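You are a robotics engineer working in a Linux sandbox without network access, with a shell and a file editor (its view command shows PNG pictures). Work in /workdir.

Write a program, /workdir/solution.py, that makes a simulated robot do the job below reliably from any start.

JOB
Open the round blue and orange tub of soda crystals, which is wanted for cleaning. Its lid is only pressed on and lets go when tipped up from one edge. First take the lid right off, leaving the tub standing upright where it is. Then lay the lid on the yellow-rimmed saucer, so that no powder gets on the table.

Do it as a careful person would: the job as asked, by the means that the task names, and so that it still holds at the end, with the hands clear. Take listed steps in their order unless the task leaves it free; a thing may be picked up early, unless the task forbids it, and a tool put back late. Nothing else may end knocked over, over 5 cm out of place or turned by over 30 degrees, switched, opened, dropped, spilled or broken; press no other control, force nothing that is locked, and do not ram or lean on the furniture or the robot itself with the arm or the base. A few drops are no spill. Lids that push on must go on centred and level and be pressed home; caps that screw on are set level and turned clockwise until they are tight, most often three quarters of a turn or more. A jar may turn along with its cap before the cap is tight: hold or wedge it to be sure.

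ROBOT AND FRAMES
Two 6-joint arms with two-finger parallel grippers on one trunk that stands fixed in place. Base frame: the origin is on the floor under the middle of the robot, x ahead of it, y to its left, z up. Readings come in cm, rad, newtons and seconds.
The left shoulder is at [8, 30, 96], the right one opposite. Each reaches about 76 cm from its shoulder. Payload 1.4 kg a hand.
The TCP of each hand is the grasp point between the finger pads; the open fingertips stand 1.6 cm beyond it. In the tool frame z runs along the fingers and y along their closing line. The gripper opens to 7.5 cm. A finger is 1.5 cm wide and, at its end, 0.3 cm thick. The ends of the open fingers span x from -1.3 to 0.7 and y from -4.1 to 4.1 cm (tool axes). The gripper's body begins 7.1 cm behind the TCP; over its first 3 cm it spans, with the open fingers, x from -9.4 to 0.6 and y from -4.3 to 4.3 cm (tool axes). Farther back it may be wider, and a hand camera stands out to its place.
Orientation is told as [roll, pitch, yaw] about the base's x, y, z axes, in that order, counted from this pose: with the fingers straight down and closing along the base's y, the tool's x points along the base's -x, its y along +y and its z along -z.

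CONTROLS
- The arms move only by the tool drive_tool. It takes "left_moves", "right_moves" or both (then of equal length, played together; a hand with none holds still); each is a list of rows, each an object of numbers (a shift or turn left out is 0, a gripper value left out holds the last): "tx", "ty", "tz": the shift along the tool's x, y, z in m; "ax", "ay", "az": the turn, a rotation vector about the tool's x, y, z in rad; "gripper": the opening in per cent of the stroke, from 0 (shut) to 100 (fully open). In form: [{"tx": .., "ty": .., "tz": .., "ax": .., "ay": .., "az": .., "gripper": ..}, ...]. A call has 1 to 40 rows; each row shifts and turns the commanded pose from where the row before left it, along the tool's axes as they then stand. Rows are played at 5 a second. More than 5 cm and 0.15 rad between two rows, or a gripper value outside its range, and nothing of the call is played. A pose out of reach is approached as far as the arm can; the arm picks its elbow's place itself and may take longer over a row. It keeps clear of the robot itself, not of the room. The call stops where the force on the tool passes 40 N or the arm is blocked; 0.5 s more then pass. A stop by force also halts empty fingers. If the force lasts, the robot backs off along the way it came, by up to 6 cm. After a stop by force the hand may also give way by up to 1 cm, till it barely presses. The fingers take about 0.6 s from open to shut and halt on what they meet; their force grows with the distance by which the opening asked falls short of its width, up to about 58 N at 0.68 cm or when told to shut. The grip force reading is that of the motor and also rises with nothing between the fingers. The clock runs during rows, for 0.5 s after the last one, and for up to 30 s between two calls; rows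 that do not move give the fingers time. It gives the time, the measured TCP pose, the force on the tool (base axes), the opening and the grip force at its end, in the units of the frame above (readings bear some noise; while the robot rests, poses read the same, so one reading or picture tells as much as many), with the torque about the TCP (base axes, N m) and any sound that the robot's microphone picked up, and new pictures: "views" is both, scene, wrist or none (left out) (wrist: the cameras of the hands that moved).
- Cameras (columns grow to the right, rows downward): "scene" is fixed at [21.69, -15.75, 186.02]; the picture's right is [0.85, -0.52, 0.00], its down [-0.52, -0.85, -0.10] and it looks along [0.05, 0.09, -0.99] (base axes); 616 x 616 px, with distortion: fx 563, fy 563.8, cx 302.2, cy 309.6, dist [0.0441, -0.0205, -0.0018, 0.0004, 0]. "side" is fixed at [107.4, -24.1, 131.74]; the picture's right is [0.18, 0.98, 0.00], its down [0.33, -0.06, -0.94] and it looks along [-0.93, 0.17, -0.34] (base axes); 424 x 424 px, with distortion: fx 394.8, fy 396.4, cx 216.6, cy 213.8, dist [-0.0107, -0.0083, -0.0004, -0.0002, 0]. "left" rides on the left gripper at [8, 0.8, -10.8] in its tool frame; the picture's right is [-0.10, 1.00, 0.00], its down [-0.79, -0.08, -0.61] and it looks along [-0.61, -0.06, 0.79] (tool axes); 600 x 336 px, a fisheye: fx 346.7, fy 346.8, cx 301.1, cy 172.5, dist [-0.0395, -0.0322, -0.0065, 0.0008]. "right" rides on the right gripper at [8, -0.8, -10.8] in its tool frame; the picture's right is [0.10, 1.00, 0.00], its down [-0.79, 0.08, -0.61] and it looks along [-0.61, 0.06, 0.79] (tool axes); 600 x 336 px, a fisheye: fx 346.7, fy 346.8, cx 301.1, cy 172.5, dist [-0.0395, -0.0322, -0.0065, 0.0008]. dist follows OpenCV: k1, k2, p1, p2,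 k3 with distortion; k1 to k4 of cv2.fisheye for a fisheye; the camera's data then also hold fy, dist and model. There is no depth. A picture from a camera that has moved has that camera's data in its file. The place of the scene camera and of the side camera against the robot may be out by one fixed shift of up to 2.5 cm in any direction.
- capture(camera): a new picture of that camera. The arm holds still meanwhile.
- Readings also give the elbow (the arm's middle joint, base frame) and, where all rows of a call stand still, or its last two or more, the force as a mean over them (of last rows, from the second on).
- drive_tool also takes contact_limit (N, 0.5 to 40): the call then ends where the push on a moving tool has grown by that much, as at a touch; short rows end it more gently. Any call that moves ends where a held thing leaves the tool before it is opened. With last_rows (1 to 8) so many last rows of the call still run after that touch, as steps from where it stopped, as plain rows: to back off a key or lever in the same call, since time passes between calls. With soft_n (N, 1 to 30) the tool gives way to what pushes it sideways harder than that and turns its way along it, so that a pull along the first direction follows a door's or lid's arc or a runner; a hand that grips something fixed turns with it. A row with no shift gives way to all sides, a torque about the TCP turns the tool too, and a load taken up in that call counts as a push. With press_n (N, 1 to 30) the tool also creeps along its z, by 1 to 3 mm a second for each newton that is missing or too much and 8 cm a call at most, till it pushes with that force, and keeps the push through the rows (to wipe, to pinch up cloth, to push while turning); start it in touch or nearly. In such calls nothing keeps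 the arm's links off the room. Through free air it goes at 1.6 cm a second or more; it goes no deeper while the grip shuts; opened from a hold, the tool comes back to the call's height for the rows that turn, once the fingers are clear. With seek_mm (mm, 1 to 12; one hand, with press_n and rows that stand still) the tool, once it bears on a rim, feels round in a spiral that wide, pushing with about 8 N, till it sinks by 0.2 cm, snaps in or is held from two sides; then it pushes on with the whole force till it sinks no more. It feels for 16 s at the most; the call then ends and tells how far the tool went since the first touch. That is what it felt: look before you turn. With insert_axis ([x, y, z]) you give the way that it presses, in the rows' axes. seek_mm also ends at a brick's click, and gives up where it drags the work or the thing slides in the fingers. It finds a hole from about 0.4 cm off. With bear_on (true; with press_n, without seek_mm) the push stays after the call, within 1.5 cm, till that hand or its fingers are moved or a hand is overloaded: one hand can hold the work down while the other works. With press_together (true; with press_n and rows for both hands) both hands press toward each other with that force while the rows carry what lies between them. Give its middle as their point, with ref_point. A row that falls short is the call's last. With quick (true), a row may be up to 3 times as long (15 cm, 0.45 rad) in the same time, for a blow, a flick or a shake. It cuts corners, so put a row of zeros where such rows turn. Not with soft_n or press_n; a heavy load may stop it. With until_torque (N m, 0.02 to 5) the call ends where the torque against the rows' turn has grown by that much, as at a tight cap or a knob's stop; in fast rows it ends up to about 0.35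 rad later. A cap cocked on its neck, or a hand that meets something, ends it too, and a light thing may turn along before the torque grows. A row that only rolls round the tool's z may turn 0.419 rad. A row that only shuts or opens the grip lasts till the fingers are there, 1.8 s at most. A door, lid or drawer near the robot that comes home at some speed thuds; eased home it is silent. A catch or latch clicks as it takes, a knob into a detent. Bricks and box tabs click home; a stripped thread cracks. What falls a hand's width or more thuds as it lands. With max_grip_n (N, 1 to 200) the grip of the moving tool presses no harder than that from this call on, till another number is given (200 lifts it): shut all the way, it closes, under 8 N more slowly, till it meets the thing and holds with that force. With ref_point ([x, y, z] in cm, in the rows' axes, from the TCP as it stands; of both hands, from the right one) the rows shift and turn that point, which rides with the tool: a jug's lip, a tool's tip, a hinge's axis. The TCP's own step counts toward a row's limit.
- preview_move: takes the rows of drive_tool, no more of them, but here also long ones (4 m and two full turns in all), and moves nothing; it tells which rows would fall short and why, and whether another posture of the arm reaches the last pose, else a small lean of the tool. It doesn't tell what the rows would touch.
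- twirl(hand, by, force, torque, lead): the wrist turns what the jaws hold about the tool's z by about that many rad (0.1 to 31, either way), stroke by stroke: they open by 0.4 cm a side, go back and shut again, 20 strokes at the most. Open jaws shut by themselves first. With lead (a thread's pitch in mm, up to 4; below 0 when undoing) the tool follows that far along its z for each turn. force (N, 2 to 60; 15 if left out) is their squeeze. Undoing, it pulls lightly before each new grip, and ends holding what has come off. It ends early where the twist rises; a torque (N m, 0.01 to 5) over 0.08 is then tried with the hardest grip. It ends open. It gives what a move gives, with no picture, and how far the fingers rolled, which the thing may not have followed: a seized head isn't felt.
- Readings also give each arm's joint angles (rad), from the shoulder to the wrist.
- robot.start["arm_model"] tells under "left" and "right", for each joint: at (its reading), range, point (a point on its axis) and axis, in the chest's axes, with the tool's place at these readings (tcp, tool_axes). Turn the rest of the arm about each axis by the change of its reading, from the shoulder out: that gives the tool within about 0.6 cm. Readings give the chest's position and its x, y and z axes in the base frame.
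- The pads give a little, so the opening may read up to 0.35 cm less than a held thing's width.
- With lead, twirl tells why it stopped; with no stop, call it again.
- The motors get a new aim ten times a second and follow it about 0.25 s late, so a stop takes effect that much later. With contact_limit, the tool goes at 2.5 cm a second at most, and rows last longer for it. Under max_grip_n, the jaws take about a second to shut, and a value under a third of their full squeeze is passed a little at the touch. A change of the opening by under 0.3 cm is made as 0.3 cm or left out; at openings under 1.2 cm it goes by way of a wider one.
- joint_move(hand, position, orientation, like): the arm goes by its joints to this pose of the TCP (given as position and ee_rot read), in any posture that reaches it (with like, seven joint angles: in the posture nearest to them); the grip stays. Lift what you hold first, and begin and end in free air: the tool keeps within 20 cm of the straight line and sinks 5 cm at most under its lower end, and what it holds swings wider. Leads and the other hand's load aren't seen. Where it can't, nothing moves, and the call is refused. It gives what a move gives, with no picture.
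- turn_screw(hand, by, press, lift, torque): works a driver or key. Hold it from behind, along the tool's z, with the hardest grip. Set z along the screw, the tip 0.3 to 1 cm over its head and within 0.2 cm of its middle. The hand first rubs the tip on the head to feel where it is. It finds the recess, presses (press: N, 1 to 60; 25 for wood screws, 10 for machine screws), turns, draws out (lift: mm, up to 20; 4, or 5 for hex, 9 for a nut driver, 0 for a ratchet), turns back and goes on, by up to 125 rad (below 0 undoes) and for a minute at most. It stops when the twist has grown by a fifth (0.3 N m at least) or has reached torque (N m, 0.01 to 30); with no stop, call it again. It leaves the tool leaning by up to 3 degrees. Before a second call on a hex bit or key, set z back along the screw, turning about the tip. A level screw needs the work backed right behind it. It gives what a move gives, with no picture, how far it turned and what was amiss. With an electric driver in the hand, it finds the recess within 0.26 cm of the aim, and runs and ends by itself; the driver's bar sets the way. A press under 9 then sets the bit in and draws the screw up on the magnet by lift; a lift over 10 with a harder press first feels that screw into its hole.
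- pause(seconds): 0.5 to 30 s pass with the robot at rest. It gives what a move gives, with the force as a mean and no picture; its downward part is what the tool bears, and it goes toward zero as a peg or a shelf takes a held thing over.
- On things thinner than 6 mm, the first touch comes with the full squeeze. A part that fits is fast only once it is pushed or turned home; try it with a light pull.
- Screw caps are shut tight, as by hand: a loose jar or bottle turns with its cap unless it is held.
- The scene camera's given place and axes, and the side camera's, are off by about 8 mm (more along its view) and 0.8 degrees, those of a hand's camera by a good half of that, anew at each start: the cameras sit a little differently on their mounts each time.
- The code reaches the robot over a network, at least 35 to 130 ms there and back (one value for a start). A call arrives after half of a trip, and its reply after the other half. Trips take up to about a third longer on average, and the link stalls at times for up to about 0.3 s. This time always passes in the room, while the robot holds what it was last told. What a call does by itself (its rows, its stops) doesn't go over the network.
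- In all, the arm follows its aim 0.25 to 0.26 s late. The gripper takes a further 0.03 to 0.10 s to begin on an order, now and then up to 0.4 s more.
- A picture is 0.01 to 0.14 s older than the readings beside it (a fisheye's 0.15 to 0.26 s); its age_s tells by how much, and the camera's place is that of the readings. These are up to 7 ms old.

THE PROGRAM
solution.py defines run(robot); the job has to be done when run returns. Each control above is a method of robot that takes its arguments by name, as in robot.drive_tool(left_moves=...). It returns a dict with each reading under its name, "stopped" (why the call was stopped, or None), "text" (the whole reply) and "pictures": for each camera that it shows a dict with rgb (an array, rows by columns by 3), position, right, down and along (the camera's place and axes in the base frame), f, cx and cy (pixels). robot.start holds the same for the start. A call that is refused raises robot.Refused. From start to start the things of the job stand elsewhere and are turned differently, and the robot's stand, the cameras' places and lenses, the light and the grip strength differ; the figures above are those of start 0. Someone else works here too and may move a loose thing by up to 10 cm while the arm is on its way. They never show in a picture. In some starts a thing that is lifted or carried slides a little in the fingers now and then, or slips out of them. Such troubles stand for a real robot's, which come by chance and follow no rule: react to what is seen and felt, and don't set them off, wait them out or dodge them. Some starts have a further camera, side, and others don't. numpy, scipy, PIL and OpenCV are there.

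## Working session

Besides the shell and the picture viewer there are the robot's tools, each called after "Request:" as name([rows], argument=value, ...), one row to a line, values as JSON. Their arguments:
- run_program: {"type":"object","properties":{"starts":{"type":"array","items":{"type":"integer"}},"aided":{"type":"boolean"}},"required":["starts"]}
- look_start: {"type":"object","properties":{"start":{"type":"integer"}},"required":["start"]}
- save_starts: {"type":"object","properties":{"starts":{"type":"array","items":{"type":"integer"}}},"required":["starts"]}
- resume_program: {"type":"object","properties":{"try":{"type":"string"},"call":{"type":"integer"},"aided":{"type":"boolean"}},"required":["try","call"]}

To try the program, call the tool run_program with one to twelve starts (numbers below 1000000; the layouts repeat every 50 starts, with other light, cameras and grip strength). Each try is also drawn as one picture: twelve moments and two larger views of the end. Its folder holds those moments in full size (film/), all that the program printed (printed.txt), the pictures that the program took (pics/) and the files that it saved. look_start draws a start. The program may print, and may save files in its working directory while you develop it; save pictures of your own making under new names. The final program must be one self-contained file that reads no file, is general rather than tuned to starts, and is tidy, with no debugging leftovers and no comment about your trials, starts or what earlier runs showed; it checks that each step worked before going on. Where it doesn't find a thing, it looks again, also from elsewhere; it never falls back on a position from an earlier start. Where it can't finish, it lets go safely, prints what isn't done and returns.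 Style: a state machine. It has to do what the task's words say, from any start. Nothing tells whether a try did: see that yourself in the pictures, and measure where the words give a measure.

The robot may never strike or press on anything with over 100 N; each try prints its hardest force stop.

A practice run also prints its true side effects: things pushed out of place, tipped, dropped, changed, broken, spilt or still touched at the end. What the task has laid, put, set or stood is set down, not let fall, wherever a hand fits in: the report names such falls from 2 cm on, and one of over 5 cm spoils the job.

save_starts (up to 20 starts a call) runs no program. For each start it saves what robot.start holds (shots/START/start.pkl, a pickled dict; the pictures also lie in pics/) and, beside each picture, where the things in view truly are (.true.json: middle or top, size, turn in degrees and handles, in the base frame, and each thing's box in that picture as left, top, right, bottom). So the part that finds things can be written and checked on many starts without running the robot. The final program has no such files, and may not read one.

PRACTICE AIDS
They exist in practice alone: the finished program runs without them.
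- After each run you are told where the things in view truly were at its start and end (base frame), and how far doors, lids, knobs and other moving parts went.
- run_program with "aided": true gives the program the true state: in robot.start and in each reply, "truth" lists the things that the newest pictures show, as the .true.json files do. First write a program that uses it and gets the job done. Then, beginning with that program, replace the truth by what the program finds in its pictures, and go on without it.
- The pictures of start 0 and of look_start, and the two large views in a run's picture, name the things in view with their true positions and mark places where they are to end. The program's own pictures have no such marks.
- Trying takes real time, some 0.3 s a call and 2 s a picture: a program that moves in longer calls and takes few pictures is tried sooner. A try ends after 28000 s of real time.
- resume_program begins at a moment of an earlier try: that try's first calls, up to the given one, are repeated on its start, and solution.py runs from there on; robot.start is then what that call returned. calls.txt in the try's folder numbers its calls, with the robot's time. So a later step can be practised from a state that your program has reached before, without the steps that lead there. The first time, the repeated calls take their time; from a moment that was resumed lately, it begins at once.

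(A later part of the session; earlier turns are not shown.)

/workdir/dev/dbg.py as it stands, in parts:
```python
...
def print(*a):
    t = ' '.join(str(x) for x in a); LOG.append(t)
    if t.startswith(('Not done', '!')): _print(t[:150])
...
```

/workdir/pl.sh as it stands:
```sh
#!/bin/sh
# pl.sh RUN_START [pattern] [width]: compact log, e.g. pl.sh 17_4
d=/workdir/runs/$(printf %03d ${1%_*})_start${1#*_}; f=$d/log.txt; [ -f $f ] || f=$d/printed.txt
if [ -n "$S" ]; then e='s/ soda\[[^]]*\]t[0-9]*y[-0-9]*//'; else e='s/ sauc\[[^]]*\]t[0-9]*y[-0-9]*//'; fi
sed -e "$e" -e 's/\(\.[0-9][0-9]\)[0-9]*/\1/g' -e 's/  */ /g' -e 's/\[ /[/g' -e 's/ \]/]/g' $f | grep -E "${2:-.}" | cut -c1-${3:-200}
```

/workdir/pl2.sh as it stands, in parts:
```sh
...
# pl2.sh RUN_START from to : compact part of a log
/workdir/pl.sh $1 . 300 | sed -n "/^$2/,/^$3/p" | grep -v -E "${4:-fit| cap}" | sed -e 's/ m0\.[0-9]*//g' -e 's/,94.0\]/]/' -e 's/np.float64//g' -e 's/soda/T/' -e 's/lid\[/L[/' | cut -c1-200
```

```bash
cd /workdir && ls runs/067_start2202 runs/065_start3021; for f in runs/067_start2202 runs/065_start3021 runs/064_start2202 runs/065_start2202 runs/065_start3002 runs/065_start3003 runs/064_start2396 runs/062_start802 runs/059_start146 runs/059_start196; do echo "== $f"; grep -E "PLAN|^!|SQUEEZE|POPPED|^ease" $f/log.txt | sed -E 's/np.float64//g; s/array//g; s/ +/ /g; s/PLAN \[[^]]*\] \[[^]]*\]//; s/off\[[^]]*\]//g' | awk '/left in/{last=$0; next} {if(last){print last; last=""} print}' | cut -c1-130; done
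```

```text
runs/065_start3021:
calls.txt
film.png
fits.pkl
joints.pkl
log.txt
printed.txt
solution.py

runs/067_start2202:
calls.txt
film
film.png
fits.pkl
joints.pkl
log.txt
pics
printed.txt
solution.py
== runs/067_start2202
  left in -85 hd -65 dip -4 s0.98  | right in 57 hd 57 dip 32 s0.00  [(2.5), (1.1)]
ease
 SQUEEZE 6.0 [(([-4., -2., -2.]), 0.66), (([-0., 6., -2.]), 0.5)]
  left in -90 hd -70 dip -4 s0.98  | right in 60 hd 60 dip 32 s0.00  [(1.0), (1.0)]
 SQUEEZE 12.0 [(([ -0., -11., -1.]), 0.86), (([ 0., 11., 1.]), 0.63)]
! pry: stopped in row 2 (left hand): the arm was blocked (hand on s
  left in -105 hd -69 dip -1 s0.98  | right in 45 hd 45 dip 36 s0.00  [(3.9), (0.0)]
! clamp: stopped in row 1 (left hand): the force on the tool passed i
! recover: stopped in row 5 (left hand): the force on the tool passed i
  left in -105 hd -75 dip -2 s0.98  | right in 45 hd 45 dip 36 s0.00  [(1.5), (0.0)]
! clamp: stopped in row 1 (left hand): the arm was blocked (hand on s
  left in -90 hd -70 dip -4 s0.98  | right in 60 hd 60 dip 28 s0.00  [(0.8), (1.4)]
 SQUEEZE 11.25 [(([-2., -9., -0.]), 0.74), (([ 0., 11., -3.]), 0.65)]
 POPPED True 11.25
  left in -53 hd -52 dip 2 s-1.00  [0. 0. 0.]
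! line_up: the saucer does not show under the lid
! E Q11+ lid off 1.9 z90.8 t7 n221
== runs/065_start3021
  left in -95 hd -59 dip -1 s0.98  | right in 47 hd 47 dip 28 s0.00  [(3.3), (0.6)]
! sight_tub: the tub and its lid are not where they were
  left in -95 hd -65 dip -2 s0.98  | right in 47 hd 47 dip 28 s0.00  [(0.9), (0.6)]
! sight_tub: the tub and its lid are not where they were
  left in -95 hd -65 dip -2 s0.98  | right in 47 hd 47 dip 28 s0.00  [(0.8), (0.6)]
! sight_tub: the tub and its lid are not where they were
  left in -95 hd -65 dip -2 s0.98  | right in 55 hd 55 dip 28 s0.00  [(0.8), (0.7)]
ease
 SQUEEZE 6.0 [(([-1., -6., -0.]), 0.63), (([ 1., 6., -2.]), 0.46)]
  left in -80 hd -60 dip -4 s0.98  | right in 62 hd 62 dip 28 s0.00  [(0.1), (5.4)]
! clamp: stopped in row 1 (right hand): the force on the tool passed 
  left in -95 hd -65 dip -2 s0.98  | right in 47 hd 47 dip 36 s0.00  [(0.9), (0.2)]
 SQUEEZE 9.75 [(([-5., -7., 0.]), 0.9), (([ 1., 10., 2.]), 0.6)]
 POPPED True 9.75
  right in -23 hd -23 dip 2 s1.00  [0. 0. 0.]
  right in -23 hd -23 dip 2 s1.00  [0. 0. 0.]
! E Q10+ lid off 1.6 z90.8 t9 n160
== runs/064_start2202
  left in -85 hd -65 dip -4 s0.98  | right in 57 hd 57 dip 36 s0.00  [(2.9), (0.4)]
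! sight_tub: the tub and its lid are not where they were
  left in -85 hd -65 dip -4 s0.98  | right in 57 hd 57 dip 36 s0.00  [(2.9), (0.4)]
! sight_tub: the tub and its lid are not where they were
  left in -85 hd -65 dip -4 s0.98  | right in 57 hd 57 dip 36 s0.00  [(2.9), (0.4)]
! sight_tub: the tub and its lid are not where they were
  left in -85 hd -65 dip -4 s0.98  | right in 57 hd 57 dip 36 s0.00  [(2.9), (0.4)]
! sight_tub: the tub and its lid are not where they were
  left in -100 hd -64 dip -1 s0.98  | right in 42 hd 42 dip 36 s0.00  [(11.7), (0.0)]
! sight_tub: the tub and its lid are not where they were
  left in -85 hd -65 dip -4 s0.98  | right in 57 hd 57 dip 36 s0.00  [(2.9), (0.4)]
! sight_tub: the tub and its lid are not where they were
  left in -85 hd -65 dip -4 s0.98  | right in 57 hd 57 dip 32 s0.00  [(3.5), (1.2)]
ease
 SQUEEZE 6.0 [(([ 0., -6., -0.]), 0.66), (([-1., 6., -1.]), 0.48)]
  left in -100 hd -70 dip -2 s0.98  | right in 42 hd 42 dip 36 s0.00  [(2.3), (0.0)]
 SQUEEZE 9.0 [(([-3., -6., -1.]), 0.9), (([2., 9., 2.]), 0.59)]
! pry: stopped in row 1 (left hand): the arm was blocked (hand on s
  left in -53 hd -52 dip 2 s-1.00  [0. 0. 0.]
! free: the lid does not come off
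! D0.0 E lid off 23.9 z99.2 t0 n141
== runs/065_start2202
  left in -85 hd -65 dip -4 s0.98  | right in 57 hd 57 dip 32 s0.00  [(2.5), (1.2)]
ease
 SQUEEZE 6.0 [(([-4., -1., -1.]), 0.69), (([-2., 5., 1.]), 0.46)]
  left in -90 hd -70 dip -4 s0.98  | right in 60 hd 60 dip 32 s0.00  [(1.0), (1.0)]
 SQUEEZE 11.25 [(([-3., -7., -1.]), 0.9), (([ 0., 12., 1.]), 0.65)]
! pry: stopped in row 1 (left hand): the arm was blocked (hand on s
  left in -53 hd -52 dip 2 s-1.00  [0. 0. 0.]
! line_up: the saucer does not show under the lid
! carry: the saucer is not where it was
! carry: the saucer is not where it was
  left in -30 hd -30 dip 2 s-1.00  [-2.21 1.47 0.38]
! E lid off 1.7 z90.8 t7 n165
== runs/065_start3002
  left in -90 hd -70 dip -4 s0.98  | right in 52 hd 52 dip 36 s0.00  [(2.8), (0.2)]
ease
 SQUEEZE 6.0 [(([-1., -5., 1.]), 0.54), (([ 1., 6., -2.]), 0.5)]
  left in -95 hd -75 dip -4 s0.98  | right in 55 hd 55 dip 36 s0.00  [(2.1), (0.0)]
 SQUEEZE 12.0 [(([ -2., -10., -1.]), 0.84), (([ 1., 12., -3.]), 0.66)]
! pry: stopped in row 2 (left hand): the arm was blocked (hand on s
  left in -90 hd -70 dip -4 s0.98  | right in 52 hd 52 dip 36 s0.00  [(1.1), (0.0)]
 SQUEEZE 12.0 [(([ -1., -10., -0.]), 0.86), (([ 1., 13., -4.]), 0.7)]
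! pry: stopped in row 1 (left hand): the arm was blocked (hand on s
  right in -23 hd -23 dip 2 s-1.00  [0. 0. 0.]
  right in -23 hd -23 dip 2 s-1.00  [0. 0. 0.]
! free: the lid does not come off
  left in -90 hd -70 dip -4 s0.98  | right in 52 hd 52 dip 36 s0.00  [(2.1), (0.1)]
 SQUEEZE 10.5 [(([-1., -9., -1.]), 0.84), (([ 0., 11., 1.]), 0.62)]
 POPPED True 10.5
  right in -7 hd -7 dip 2 s-1.00  [0. 0. 0.]
  right in -7 hd -7 dip 2 s-1.00  [0. 0. 0.]
! E Q10+ lid off 1.1 z90.7 t6 n190
== runs/065_start3003
  left in -90 hd -60 dip -2 s0.98  | right in 52 hd 52 dip 32 s0.00  [(5.5), (0.9)]
ease
 SQUEEZE 4.5 [(([-2., -3., 0.]), 1.15), (([ 2., 5., -0.]), 0.41)]
  left in -95 hd -65 dip -2 s0.98  | right in 47 hd 47 dip 36 s0.00  [(3.6), (0.1)]
 SQUEEZE 6.0 [(([-2., -5., 0.]), 0.84), (([ 1., 6., -1.]), 0.46)]
 POPPED False 6.0
 SQUEEZE 9.75 [(([-6., -5., -2.]), 1.32), (([ 0., 10., 2.]), 0.6)]
 POPPED False 9.75
 SQUEEZE 12.0 [(([-6., -7., 1.]), 1.43), (([-2., 12., 2.]), 0.74)]
! pry: stopped in row 1 (left hand): the arm was blocked (hand on s
  left in -53 hd -52 dip 2 s1.00  [0. 0. 0.]
! E Q6- Q10- lid off 1.3 z90.8 t6 n159
== runs/064_start2396
  left in -95 hd -65 dip -2 s0.98  | right in 65 hd 65 dip 36 s0.00  [(0.0), (0.0)]
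 SQUEEZE 12.0 [(([ -3., -11., -0.]), 0.73), (([ 2., 12., -4.]), 0.68)]
! pry: stopped in row 1 (left hand): the arm was blocked (hand on s
  right in -15 hd -15 dip 2 s1.00  [0. 0. 0.]
  right in -15 hd -15 dip 2 s1.00  [0. 0. 0.]
! draw: injected slip
  right in 0 hd 0 dip 2 s1.00  [ 2.89 -0.48 0.38]
  right in 0 hd 0 dip 2 s1.00  [ 2.89 -0.48 0.38]
! scoop: the tub and its lid are not where they were
  right in 15 hd 15 dip 2 s1.00  [ 3.13 -0.48 0.38]
  right in 15 hd 15 dip 2 s1.00  [ 3.13 -0.48 0.38]
! scoop: the tub and its lid are not where they were
  right in -30 hd -30 dip 2 s1.00  [ 3.13 -0.48 0.38]
  right in -30 hd -30 dip 2 s1.00  [ 3.13 -0.48 0.38]
! D2.5 lid off 1.3 z90.8 t6 n140
== runs/062_start802
  left in -85 hd -65 dip -4 s0.98  | right in 57 hd 57 dip 32 s0.00  [(2.3), (1.3)]
ease
 SQUEEZE 6.0 [(([-2., -4., 0.]), 0.85), (([ 0., 6., -0.]), 0.47)]
  left in -90 hd -70 dip -4 s0.98  | right in 60 hd 60 dip 32 s0.00  [(1.0), (1.1)]
 SQUEEZE 10.5 [(([-2., -9., -1.]), 0.89), (([-2., 10., 2.]), 0.62)]
! pry: stopped in row 1 (left hand): the arm was blocked (hand on s
  right in -30 hd -30 dip 2 s1.00  [0. 0. 0.]
  right in -30 hd -30 dip 2 s1.00  [0. 0. 0.]
! draw: injected slip
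  right in -15 hd -15 dip 2 s1.00  [0. 0. 0.13]
  right in -15 hd -15 dip 2 s1.00  [0. 0. 0.13]
! pinch: the lid lies shifted away from the hand
  left in -75 hd -75 dip 2 s1.00  [0.6 0. 0.38]
! var6 E lid off 1.4 z90.8 t8 n140
== runs/059_start146
  left in -95 hd -65 dip -2 s0.98  | right in 65 hd 65 dip 36 s0.00  [(0.1), (0.0)]
 SQUEEZE 12.0 [(([ -4., -10., -0.]), 0.75), (([ 0., 11., -2.]), 0.66)]
! pry: stopped in row 1 (left hand): the arm was blocked (hand on s
  right in -15 hd -15 dip 2 s1.00  [0. 0. 0.]
  right in -15 hd -15 dip 2 s1.00  [0. 0. 0.]
! free: the lid does not come off
  left in -110 hd -80 dip -2 s0.98  | right in 50 hd 50 dip 36 s0.00  [(0.3), (0.0)]
ease
 SQUEEZE 6.0 [(([-3., -5., 1.]), 0.47), (([ 3., 6., -2.]), 0.51)]
  left in -110 hd -80 dip -2 s0.98  | right in 50 hd 50 dip 36 s0.00  [(0.2), (0.0)]
 SQUEEZE 15.0 [(([ -6., -13., 0.]), 0.93), (([ 4., 14., -3.]), 0.73)]
! pry: stopped in row 1 (left hand): the arm was blocked (hand on s
  left in -45 hd -45 dip 2 s-1.00  [0. 0. 0.]
! sight_lid: the tub and its lid are not where they were
  left in -30 hd -30 dip 2 s-1.00  [0. 0. 0.]
! sight_lid: the tub and its lid are not where they were
  left in -15 hd -15 dip 2 s-1.00  [0. 0. 0.]
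! sight_lid: the tub and its lid are not where they were
  left in 0 hd 0 dip 2 s-1.00  [0. 0. 0.]
! sight_lid: the tub and its lid are not where they were
  left in 15 hd 15 dip 2 s-1.00  [0. 0. 0.]
! sight_lid: the tub and its lid are not where they were
! E lid off 14.3 z103.1 t86 n159
== runs/059_start196
  left in -95 hd -65 dip -2 s0.98  | right in 65 hd 65 dip 36 s0.00  [(0.0), (0.0)]
 SQUEEZE 12.0 [(([-4., -9., 1.]), 0.66), (([-0., 11., -1.]), 0.64)]
! pry: stopped in row 2 (left hand): the arm was blocked (hand on s
  left in -110 hd -80 dip -2 s0.98  | right in 50 hd 50 dip 36 s0.00  [(0.2), (0.0)]
ease
 SQUEEZE 6.0 [(([-1., -7., -1.]), 0.49), (([ 4., 7., -3.]), 0.54)]
  left in -110 hd -80 dip -2 s0.98  | right in 50 hd 50 dip 36 s0.00  [(0.2), (0.0)]
 SQUEEZE 15.75 [(([ -7., -12., -0.]), 0.94), (([ 6., 15., -5.]), 0.76)]
! pry: stopped in row 1 (left hand): the arm was blocked (hand on s
  right in -15 hd -15 dip 2 s1.00  [0. 0. 0.]
  right in -15 hd -15 dip 2 s1.00  [0. 0. 0.]
! free: the lid does not come off
  right in 85 hd 55 dip -2 s-0.98  | left in -65 hd -65 dip 32 s0.00  [(1.0), (0.0)]
 SQUEEZE 17.25 [(([-2., 15., -0.]), 0.79), (([ -3., -15., 3.]), 0.99)]
 POPPED False 17.25
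! unclamp: the lid does not let go
  right in 100 hd 80 dip -7 s-0.99  | left in -50 hd -50 dip 36 s0.00  [(0.2), (0.0)]
! sight_tub: the tub and its lid are not where they were
  right in 115 hd 85 dip -6 s-0.99  | left in -35 hd -35 dip 36 s0.00  [(0.4), (0.0)]
! sight_tub: the tub and its lid are not where they were
  right in 70 hd 60 dip -7 s-0.99  | left in -72 hd -72 dip 36 s0.00  [(0.1), (0.0)]
! sight_tub: the tub and its lid are not where they were
  right in 100 hd 80 dip -7 s-0.99  | left in -50 hd -50 dip 36 s0.00  [(0.2), (0.0)]
! sight_tub: the tub and its lid are not where they were
! E Q17- lid off 57.7 z1.6 t169 n192
```

```bash
cd /workdir && cat runs/067_start2202/printed.txt | head; sed -n '80,90p' runs/067_start2202/calls.txt | cut -c1-260; ./pl.sh 65_3021 . 200 | sed -n 1,45p; diff runs/065_start3021/solution.py runs/067_start2202/solution.py
```

```text
! pry: stopped in row 2 (left hand): the arm was blocked (hand on s
! clamp: stopped in row 1 (left hand): the force on the tool passed i
! recover: stopped in row 5 (left hand): the force on the tool passed i
! clamp: stopped in row 1 (left hand): the arm was blocked (hand on s
! line_up: the saucer does not show under the lid
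! E Q11+ lid off 1.9 z90.8 t7 n221
80 109.7 s drive_tool
81 110.7 s drive_tool
82 111.5 s drive_tool
83 112.7 s drive_tool
84 113.7 s drive_tool
85 114.7 s drive_tool
86 116.0 s drive_tool
87 117.6 s drive_tool
88 125.6 s drive_tool
89 126.4 s joint_move
90 127.2 s joint_move
soda[72.1,-10.9,94.0]t0y-17 lid[72.1,-10.9,99.2]t0y-17
survey
 #1 t4 | l [34.05 29.93 106.85] e[0.25 -0.16 -0.16] w7.49 F[3 0 3] m0.19 | r [33.96 -30.2 107.24] e[0.17 -0.08 0.24] w7.49 F[2 0 4] m0.17 soda[72.1,-10.9,94.0]t0y-17 lid[72.1,-10.9,99.2]t0y-17
 #4 cap scene soda[72.1,-10.9,94.0]t0y-17 lid[72.1,-10.9,99.2]t0y-17
 discs [(array([54.5, -1.2]), 6.75, 1.08, 2), (array([76.5, -12.8]), 6.25, 0.94, 15)]
sight_tub
 PLAN [73.68 -12.12 99.8] [55.96 -1.24 90.6] left in -95 hd -59 dip -1 s0.98 off[0. 0. 0.] | right in 47 hd 47 dip 28 s0.00 off[0. 0. 0.] [np.float64(3.3), np.float64(0.6)]
 #5 t14 | l [69.84 -1.82 109.41] e[-0.16 0.27 0.13] w7.49 F[-6 3 0] m0.58 | r [62.57 -18.4 106.63] e[-0.33 -0.36 0.31] w7.49 F[-7 -2 -4] m0.25 soda[72.1,-10.9,94.0]t0y-17 lid[72.1,-10.9,99.2]t0y-17
 #6 cap left soda[72.1,-10.9,94.0]t0y-17 lid[72.1,-10.9,99.2]t0y-17
 fit tub [72.35 -11.18 98.96] d[0.23 -0.7 -0.4] n[-0.53 -1.15] 328 0.92
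 locate [72.26 -11.39 99.13]
 #7 cap right soda[72.1,-10.9,94.0]t0y-17 lid[72.1,-10.9,99.2]t0y-17
 fit tub [72.81 -10.12 101.49] d[0.11 0.07 0.04] n[-3.05 -2.1] 185 0.57
 fit tub [78.43 -7.48 99.64] d[-1.41 -0.56 1.29] n[-7.8 -2.04] 127 0.39
 fit tub [72.82 -10.12 101.48] d[-1.54 -1.42 1.08] n[-3.06 -2.1] 185 0.57
 fit tub [72.81 -10.13 101.49] d[2.27 0.86 -0.77] n[-3.05 -2.1] 185 0.57
 locate None
! sight_tub: the tub and its lid are not where they were
recover
 #8 t23 | l [69.91 -1.88 109.69] e[-0.09 0.21 0.4] w0.39 F[-2 0 1] m0.58 soda[72.1,-10.9,94.0]t0y-17 lid[72.1,-10.9,99.2]t0y-17
 #9 t24 | r [62.58 -18.36 106.65] e[-0.32 -0.32 0.33] w7.49 F[-5 0 -3] m0.24 soda[72.1,-10.9,94.0]t0y-17 lid[72.1,-10.9,99.2]t0y-17
survey
 #10 t29 | l [34.01 30.04 107.] e[0.18 -0.05 -0.02] w0.39 F[-1 -1 0] m0.20 | r [34.05 -29.77 107.] e[0.24 0.34 -0.01] w7.49 F[3 0 3] m0.19 soda[72.1,-10.9,94.0]t0y-17 lid[72.1,-10.9,99.2]t0y-17
 #13 cap scene soda[72.1,-10.9,94.0]t0y-17 lid[72.1,-10.9,99.2]t0y-17
 discs [(array([54.5, -1.2]), 6.75, 1.11, 2), (array([76.5, -12.8]), 6.25, 0.98, 17)]
sight_tub
 PLAN [73.68 -12.12 99.8] [55.96 -1.24 90.6] left in -95 hd -65 dip -2 s0.98 off[-1.42 0.73 -0.67] | right in 47 hd 47 dip 28 s0.00 off[0. 0. 0.] [np.float64(0.9), np.float64(0.6)]
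 #14 t38 | l [69.07 1.52 110.76] e[-0.06 0.48 0.24] w7.49 F[-11 2 -1] m0.45 | r [61.11 -20.41 107.89] e[-0.23 -0.18 0.28] w7.49 F[-8 0 -4] m0.22 soda[72.1,-10.9,94.0]t0y-17 lid[72.1,-10.9,99.2]t0y-17
 #15 cap left soda[72.1,-10.9,94.0]t0y-17 lid[72.1,-10.9,99.2]t0y-17
 fit tub [72.28 -11.18 98.89] d[-0.07 -0.4 -0.16] n[-0.63 -0.81] 319 0.89
 locate [72.15 -11.35 99.04]
 #16 cap right soda[72.1,-10.9,94.0]t0y-17 lid[72.1,-10.9,99.2]t0y-17
 fit tub [72.82 -10.14 101.51] d[0.18 0.16 -0.03] n[-3.16 -1.91] 202 0.64
 fit tub [77.73 -7.35 99.7] d[-1.73 -0.84 1.44] n[-7.32 -2.22] 137 0.42
 fit tub [72.83 -10.14 101.5] d[-1.39 -1.12 1.49] n[-3.17 -1.91] 202 0.64
 fit tub [72.82 -10.15 101.51] d[2.05 1.43 -0.81] n[-3.16 -1.9] 201 0.63
 locate None
! sight_tub: the tub and its lid are not where they were
recover
 #17 t43 | l [69.09 1.44 110.69] e[-0.04 0.4 0.17] w0.31 F[-6 1 -1] m0.45 soda[72.1,-10.9,94.0]t0y-17 lid[72.1,-10.9,99.2]t0y-17
 #18 t44 | r [61.13 -20.38 107.91] e[-0.21 -0.15 0.3] w7.49 F[-6 -1 -3] m0.22 soda[72.1,-10.9,94.0]t0y-17 lid[72.1,-10.9,99.2]t0y-17
survey
 #19 t50 | l [34.39 30.17 107.13] e[0.57 0.09 0.11] w0.31 F[3 0 3] m0.20 | r [33.99 -30. 107.05] e[0.18 0.12 0.04] w7.49 F[-1 1 -2] m0.19 soda[72.1,-10.9,94.0]t0y-17 lid[72.1,-10.9,99.2]t0y-17
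 #22 cap scene soda[72.1,-10.9,94.0]t0y-17 lid[72.1,-10.9,99.2]t0y-17
 discs [(array([54.5, -1.2]), 6.75, 1.11, 2), (array([76.5, -12.8]), 6.25, 0.98, 16)]
136a137
>         self.white = np.percentile(self.darkest, 99.7)
192,194c193,198
<     def at_height(self, height):
<         """Where its middle is if it really lies at this height."""
<         return self.placed(self.radius * (height - self.eye[2]) / (self.centre[2] - self.eye[2]))
---
>     def at_height(self, height, radius):
>         """Its middle if it lies at about this height; at a slant, its radius is the surer guide."""
>         ray = self.centre - self.eye
>         if unit(ray)[2] < -0.75:
>             radius = self.radius * (height - self.eye[2]) / ray[2]
>         return level(self.placed(radius)) + height * UP
388c392
<             glare = (peak <= 10) & (sample(picture.darkest, pixels) > 230)
---
>             glare = (peak <= 10) & (sample(picture.darkest, pixels) > 0.9 * picture.white)
643c647
<         if fit.found <= 30 or fit.share <= (0.45 if expected else 0.65):
---
>         if fit.found <= 30 or fit.share <= (0.45 if expected or fit.merit() > 100 else 0.65):
832c836
<     lid, saucer = sorted(discs, key=lambda disc: -disc.band)
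---
>     lid, saucer = sorted(discs, key=lambda disc: 15 * disc.radius - disc.band)  # small and orange
837,838c841,843
<         tub = lid.at_height(earlier.tub[2])
<     return Layout(tub, saucer.at_height(tub[2] - TUB_HEIGHT + SAUCER_HEIGHT), Seating())
---
>         tub = lid.at_height(earlier.tub[2], LID_RADIUS)
>     rim = tub[2] - TUB_HEIGHT + SAUCER_HEIGHT
>     return Layout(tub, saucer.at_height(rim, SAUCER_RADIUS), Seating())
1444,1445c1449,1453
<             if stray is not None and np.linalg.norm(stray) < 3.0:
<                 self.lid_laid = True
---
>             if stray is None:  # the saucer's rim may be hidden
>                 self.lid_laid = find_lid(picture, self.layout.saucer, UP, 2.5) is not None
>             else:
>                 self.lid_laid = np.linalg.norm(stray) < 3.0
>             if self.lid_laid:
1480c1488
<                     saucer = disc.at_height(self.layout.saucer[2])
---
>                     saucer = disc.at_height(self.layout.saucer[2], SAUCER_RADIUS)
```

```bash
cd /workdir && cat dev/t10.py
```

```text
exec(open('dev/dv.py').read()); exec(open('src/d_plan.py').read())
class A: solve=Arm.solve
np.seterr(all="ignore")
def desc(a,lay):
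    tip,R=a.pose(lay.tub); q=a.arm.kin.solve(tip-a.arm.lean@R@TIP,a.arm.lean@R); g=a.give(q)*18; c,r=a.arm.kin.balls(q)
    lo=(c[1:,2]-r[1:]).min()-88.6
    ram=t.get('ramekin'); rm=np.maximum(np.hypot(*(c-ram)[:,:2].T)-4.2,c[:,2]-93.1)-r
    return f"{a.arm.hand[0]} p{np.degrees(azimuth_of(a.push+1e-3*a.ahead)):4.0f} h{np.degrees(azimuth_of(R[:,2])):4.0f} d{-np.degrees(np.arcsin(R[2,2])):3.0f} s{R[2,1]:4.1f} m{a.arm.kin.margin(q):.2f} Q{18/a.arm.kin.strain(q,q+g):.0f} c{a.hardship(lay):.1f} lo{lo:.1f} ram{rm.min():3.0f}"
ims=[]
for i in (map(int,sys.argv[1:]) if sys.argv[1:] else range(36)):
    s=pickle.load(open(f'shots/{i}/start.pkl','rb'))
    t={}
    for f in glob.glob(f'shots/{i}/pics/*.true.json'): t.update({x['name']:np.array(x['centre']) for x in json.load(open(f))['things']})
    t.setdefault('ramekin',np.array([200.,0,0]))
    arms=[]
    for h in HANDS:
        a=A(); a.hand=h; a.kin=Kinematics(s,h); a.offset=np.zeros(3); a.lean=turn([0,-float(os.environ.get('LEAN',0)),0]); arms.append(a)
    tub,sau=t['lid']+.5*UP,t['saucer']+UP
    lay=Layout(tub,sau,Seating()); t0=time.time()
    try:
        p,b=plan_clamp(arms,lay,[]); n,=plan_pinch(arms,lay,[]); c,l=plan_lay(n.arm,lay,np.sign(n.axes[2,1]))
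        print(f'{i:2d}',lay.tub[:2].round(),desc(p,lay),'|',desc(b,lay),'|',desc(n,lay)[:1],desc(n,lay)[8:30],f'lay{np.degrees(l.azimuth):.0f} c{c:.1f} {time.time()-t0:.0f}s')
    except Setback as e: print(i,lay.tub,e)
```

```bash
cd /workdir && cat > dev/t108.py <<'E'
import glob,re
rows=[]
for f in sorted(glob.glob('/workdir/runs/0[4-6]*/log.txt')):
    if f.split('/')[-2]<'048': continue
    seg=None
    for l in open(f):
        if l.startswith('   PLAN') and '|' in l: plan=re.sub(r'np.float64|off\[[^]]*\]| +',' ',l.split(']',2)[2]).strip()
        if l.strip() in('clamp',): 
            seg=dict(f=f.split('/')[-2],m=9,plan=plan,out=''); rows.append(seg)
        elif re.match(r'^(survey|sight_tub|recover)',l): seg=None
        if seg is not None:
            for m in re.findall(r' m(-?\d\.\d\d)',l): seg['m']=min(seg['m'],float(m))
            if l.startswith('!'): seg['out']+=' '+('BLOCK' if 'blocked' in l else 'FORCE' if 'force' in l else l[:30])
            if 'POPPED' in l: seg['out']+=' '+' '.join(l.split()[1:])
            if l.strip()=='ease': seg['out']+=' ease'
rows.sort(key=lambda r:r['m'])
print(len(rows))
for r in rows[:45]: print(r['f'],r['m'],re.sub(' +',' ',r['plan']),r['out'])
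E
python3 dev/t108.py
```

```text
242
065_start3003 -0.03 left in -95 hd -65 dip -2 s0.98 | right in 47 hd 47 dip 36 s0.00 [ (3.6), (0.1)]  False 9.75
065_start3003 -0.03 left in -95 hd -65 dip -2 s0.98 | right in 47 hd 47 dip 36 s0.00 [ (3.6), (0.1)]  BLOCK
048_start3 -0.02 left in -95 hd -65 dip -2 s0.98 | right in 55 hd 55 dip 32 s0.00 [ (3.5), (0.8)]  True 10.5
064_start2253 -0.02 left in -95 hd -65 dip -2 s0.98 | right in 47 hd 47 dip 36 s0.00 [ (3.5), (0.0)]  True 10.5
067_start2202 -0.02 left in -105 hd -69 dip -1 s0.98 | right in 45 hd 45 dip 36 s0.00 [ (3.9), (0.0)]  FORCE
048_start53 -0.01 left in -90 hd -70 dip -4 s0.98 | right in 52 hd 52 dip 32 s0.00 [ (2.2), (0.4)]  True 10.5
065_start3021 -0.01 left in -80 hd -60 dip -4 s0.98 | right in 62 hd 62 dip 28 s0.00 [ (0.1), (5.4)]  FORCE
048_start3 0.0 left in -90 hd -60 dip -2 s0.98 | right in 52 hd 52 dip 32 s0.00 [ (5.9), (0.8)]  ease
048_start3 0.0 left in -95 hd -65 dip -2 s0.98 | right in 55 hd 55 dip 32 s0.00 [ (3.5), (0.8)]  False 6.75
065_start3002 0.0 left in -90 hd -70 dip -4 s0.98 | right in 52 hd 52 dip 36 s0.00 [ (2.8), (0.2)]  ease
048_start2 0.01 left in -95 hd -75 dip -4 s0.98 | right in 55 hd 55 dip 36 s0.00 [ (2.1), (0.0)]  BLOCK
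048_start53 0.01 left in -90 hd -60 dip -2 s0.98 | right in 52 hd 52 dip 32 s0.00 [ (6.6), (0.9)]  ease
049_start152 0.01 left in -90 hd -70 dip -4 s0.98 | right in 52 hd 52 dip 36 s0.00 [ (2.8), (0.3)]  ease
049_start153 0.01 left in -90 hd -70 dip -4 s0.98 | right in 52 hd 52 dip 32 s0.00 [ (2.1), (0.4)]  True 9.75
054_start502 0.01 left in -90 hd -70 dip -4 s0.98 | right in 52 hd 52 dip 36 s0.00 [ (3.2), (0.1)]  ease
064_start2253 0.01 left in -90 hd -60 dip -2 s0.98 | right in 52 hd 52 dip 32 s0.00 [ (5.6), (1.0)]  ease
064_start2253 0.01 left in -95 hd -65 dip -2 s0.98 | right in 47 hd 47 dip 36 s0.00 [ (3.5), (0.0)]  False 9.75
065_start3003 0.01 left in -90 hd -60 dip -2 s0.98 | right in 52 hd 52 dip 32 s0.00 [ (5.5), (0.9)]  ease
049_start153 0.02 left in -90 hd -60 dip -2 s0.98 | right in 52 hd 52 dip 32 s0.00 [ (5.5), (1.2)]  ease
054_start503 0.02 left in -90 hd -60 dip -2 s0.98 | right in 52 hd 52 dip 32 s0.00 [ (5.6), (1.0)]  ease
048_start103 0.03 left in -90 hd -60 dip -2 s0.98 | right in 52 hd 52 dip 32 s0.00 [ (5.7), (1.1)]  ease
054_start503 0.03 left in -90 hd -70 dip -4 s0.98 | right in 52 hd 52 dip 32 s0.00 [ (1.9), (0.4)]  True 10.5
065_start3003 0.03 left in -95 hd -65 dip -2 s0.98 | right in 47 hd 47 dip 36 s0.00 [ (3.6), (0.1)]  False 6.0
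049_start2 0.04 left in -95 hd -75 dip -4 s0.98 | right in 55 hd 55 dip 36 s0.00 [ (2.0), (0.0)]  BLOCK
065_start3002 0.04 left in -95 hd -75 dip -4 s0.98 | right in 55 hd 55 dip 36 s0.00 [ (2.1), (0.0)]  BLOCK
048_start103 0.05 left in -90 hd -70 dip -4 s0.98 | right in 52 hd 52 dip 32 s0.00 [ (2.2), (0.4)]  True 12.0
048_start52 0.05 left in -95 hd -75 dip -4 s0.98 | right in 55 hd 55 dip 36 s0.00 [ (2.1), (0.1)]  BLOCK
064_start2202 0.05 left in -100 hd -70 dip -2 s0.98 | right in 42 hd 42 dip 36 s0.00 [ (2.3), (0.0)]  BLOCK
065_start3002 0.05 left in -90 hd -70 dip -4 s0.98 | right in 52 hd 52 dip 36 s0.00 [ (2.1), (0.1)]  True 10.5
049_start52 0.06 left in -85 hd -65 dip -4 s0.98 | right in 57 hd 57 dip 28 s0.00 [ (3.8), (2.0)]  ease
059_start196 0.06 right in 85 hd 55 dip -2 s-0.98 | left in -65 hd -65 dip 32 s0.00 [ (1.0), (0.0)]  False 17.25 ! unclamp: the lid does not le
049_start52 0.07 left in -90 hd -70 dip -4 s0.98 | right in 52 hd 52 dip 36 s0.00 [ (2.2), (0.1)]  True 9.75
064_start2221 0.07 left in -95 hd -65 dip -2 s0.98 | right in 55 hd 55 dip 28 s0.00 [ (0.9), (1.0)]  ease
065_start2202 0.07 left in -85 hd -65 dip -4 s0.98 | right in 57 hd 57 dip 32 s0.00 [ (2.5), (1.2)]  ease
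048_start21 0.09 left in -95 hd -65 dip -2 s0.98 | right in 55 hd 55 dip 28 s0.00 [ (0.9), (1.0)]  ease
067_start2202 0.09 left in -85 hd -65 dip -4 s0.98 | right in 57 hd 57 dip 32 s0.00 [ (2.5), (1.1)]  ease
067_start2202 0.09 left in -90 hd -70 dip -4 s0.98 | right in 60 hd 60 dip 32 s0.00 [ (1.0), (1.0)]  BLOCK
048_start71 0.1 left in -95 hd -65 dip -2 s0.98 | right in 55 hd 55 dip 28 s0.00 [ (0.9), (0.9)]  ease
049_start71 0.1 left in -95 hd -65 dip -2 s0.98 | right in 55 hd 55 dip 28 s0.00 [ (0.9), (1.0)]  ease
064_start2202 0.1 left in -85 hd -65 dip -4 s0.98 | right in 57 hd 57 dip 32 s0.00 [ (3.5), (1.2)]  ease
048_start2 0.11 left in -90 hd -70 dip -4 s0.98 | right in 52 hd 52 dip 36 s0.00 [ (1.8), (0.1)]  BLOCK
049_start102 0.11 left in -85 hd -65 dip -4 s0.98 | right in 57 hd 57 dip 32 s0.00 [ (2.4), (1.4)]  ease
064_start2271 0.11 left in -95 hd -65 dip -2 s0.98 | right in 55 hd 55 dip 28 s0.00 [ (1.1), (0.7)]  ease
067_start2202 0.11 left in -105 hd -75 dip -2 s0.98 | right in 45 hd 45 dip 36 s0.00 [ (1.5), (0.0)]  BLOCK
050_start227 0.12 left in -85 hd -55 dip -2 s0.98 | right in 85 hd 85 dip 36 s0.00 [ (0.0), (0.0)]  True 12.0
```

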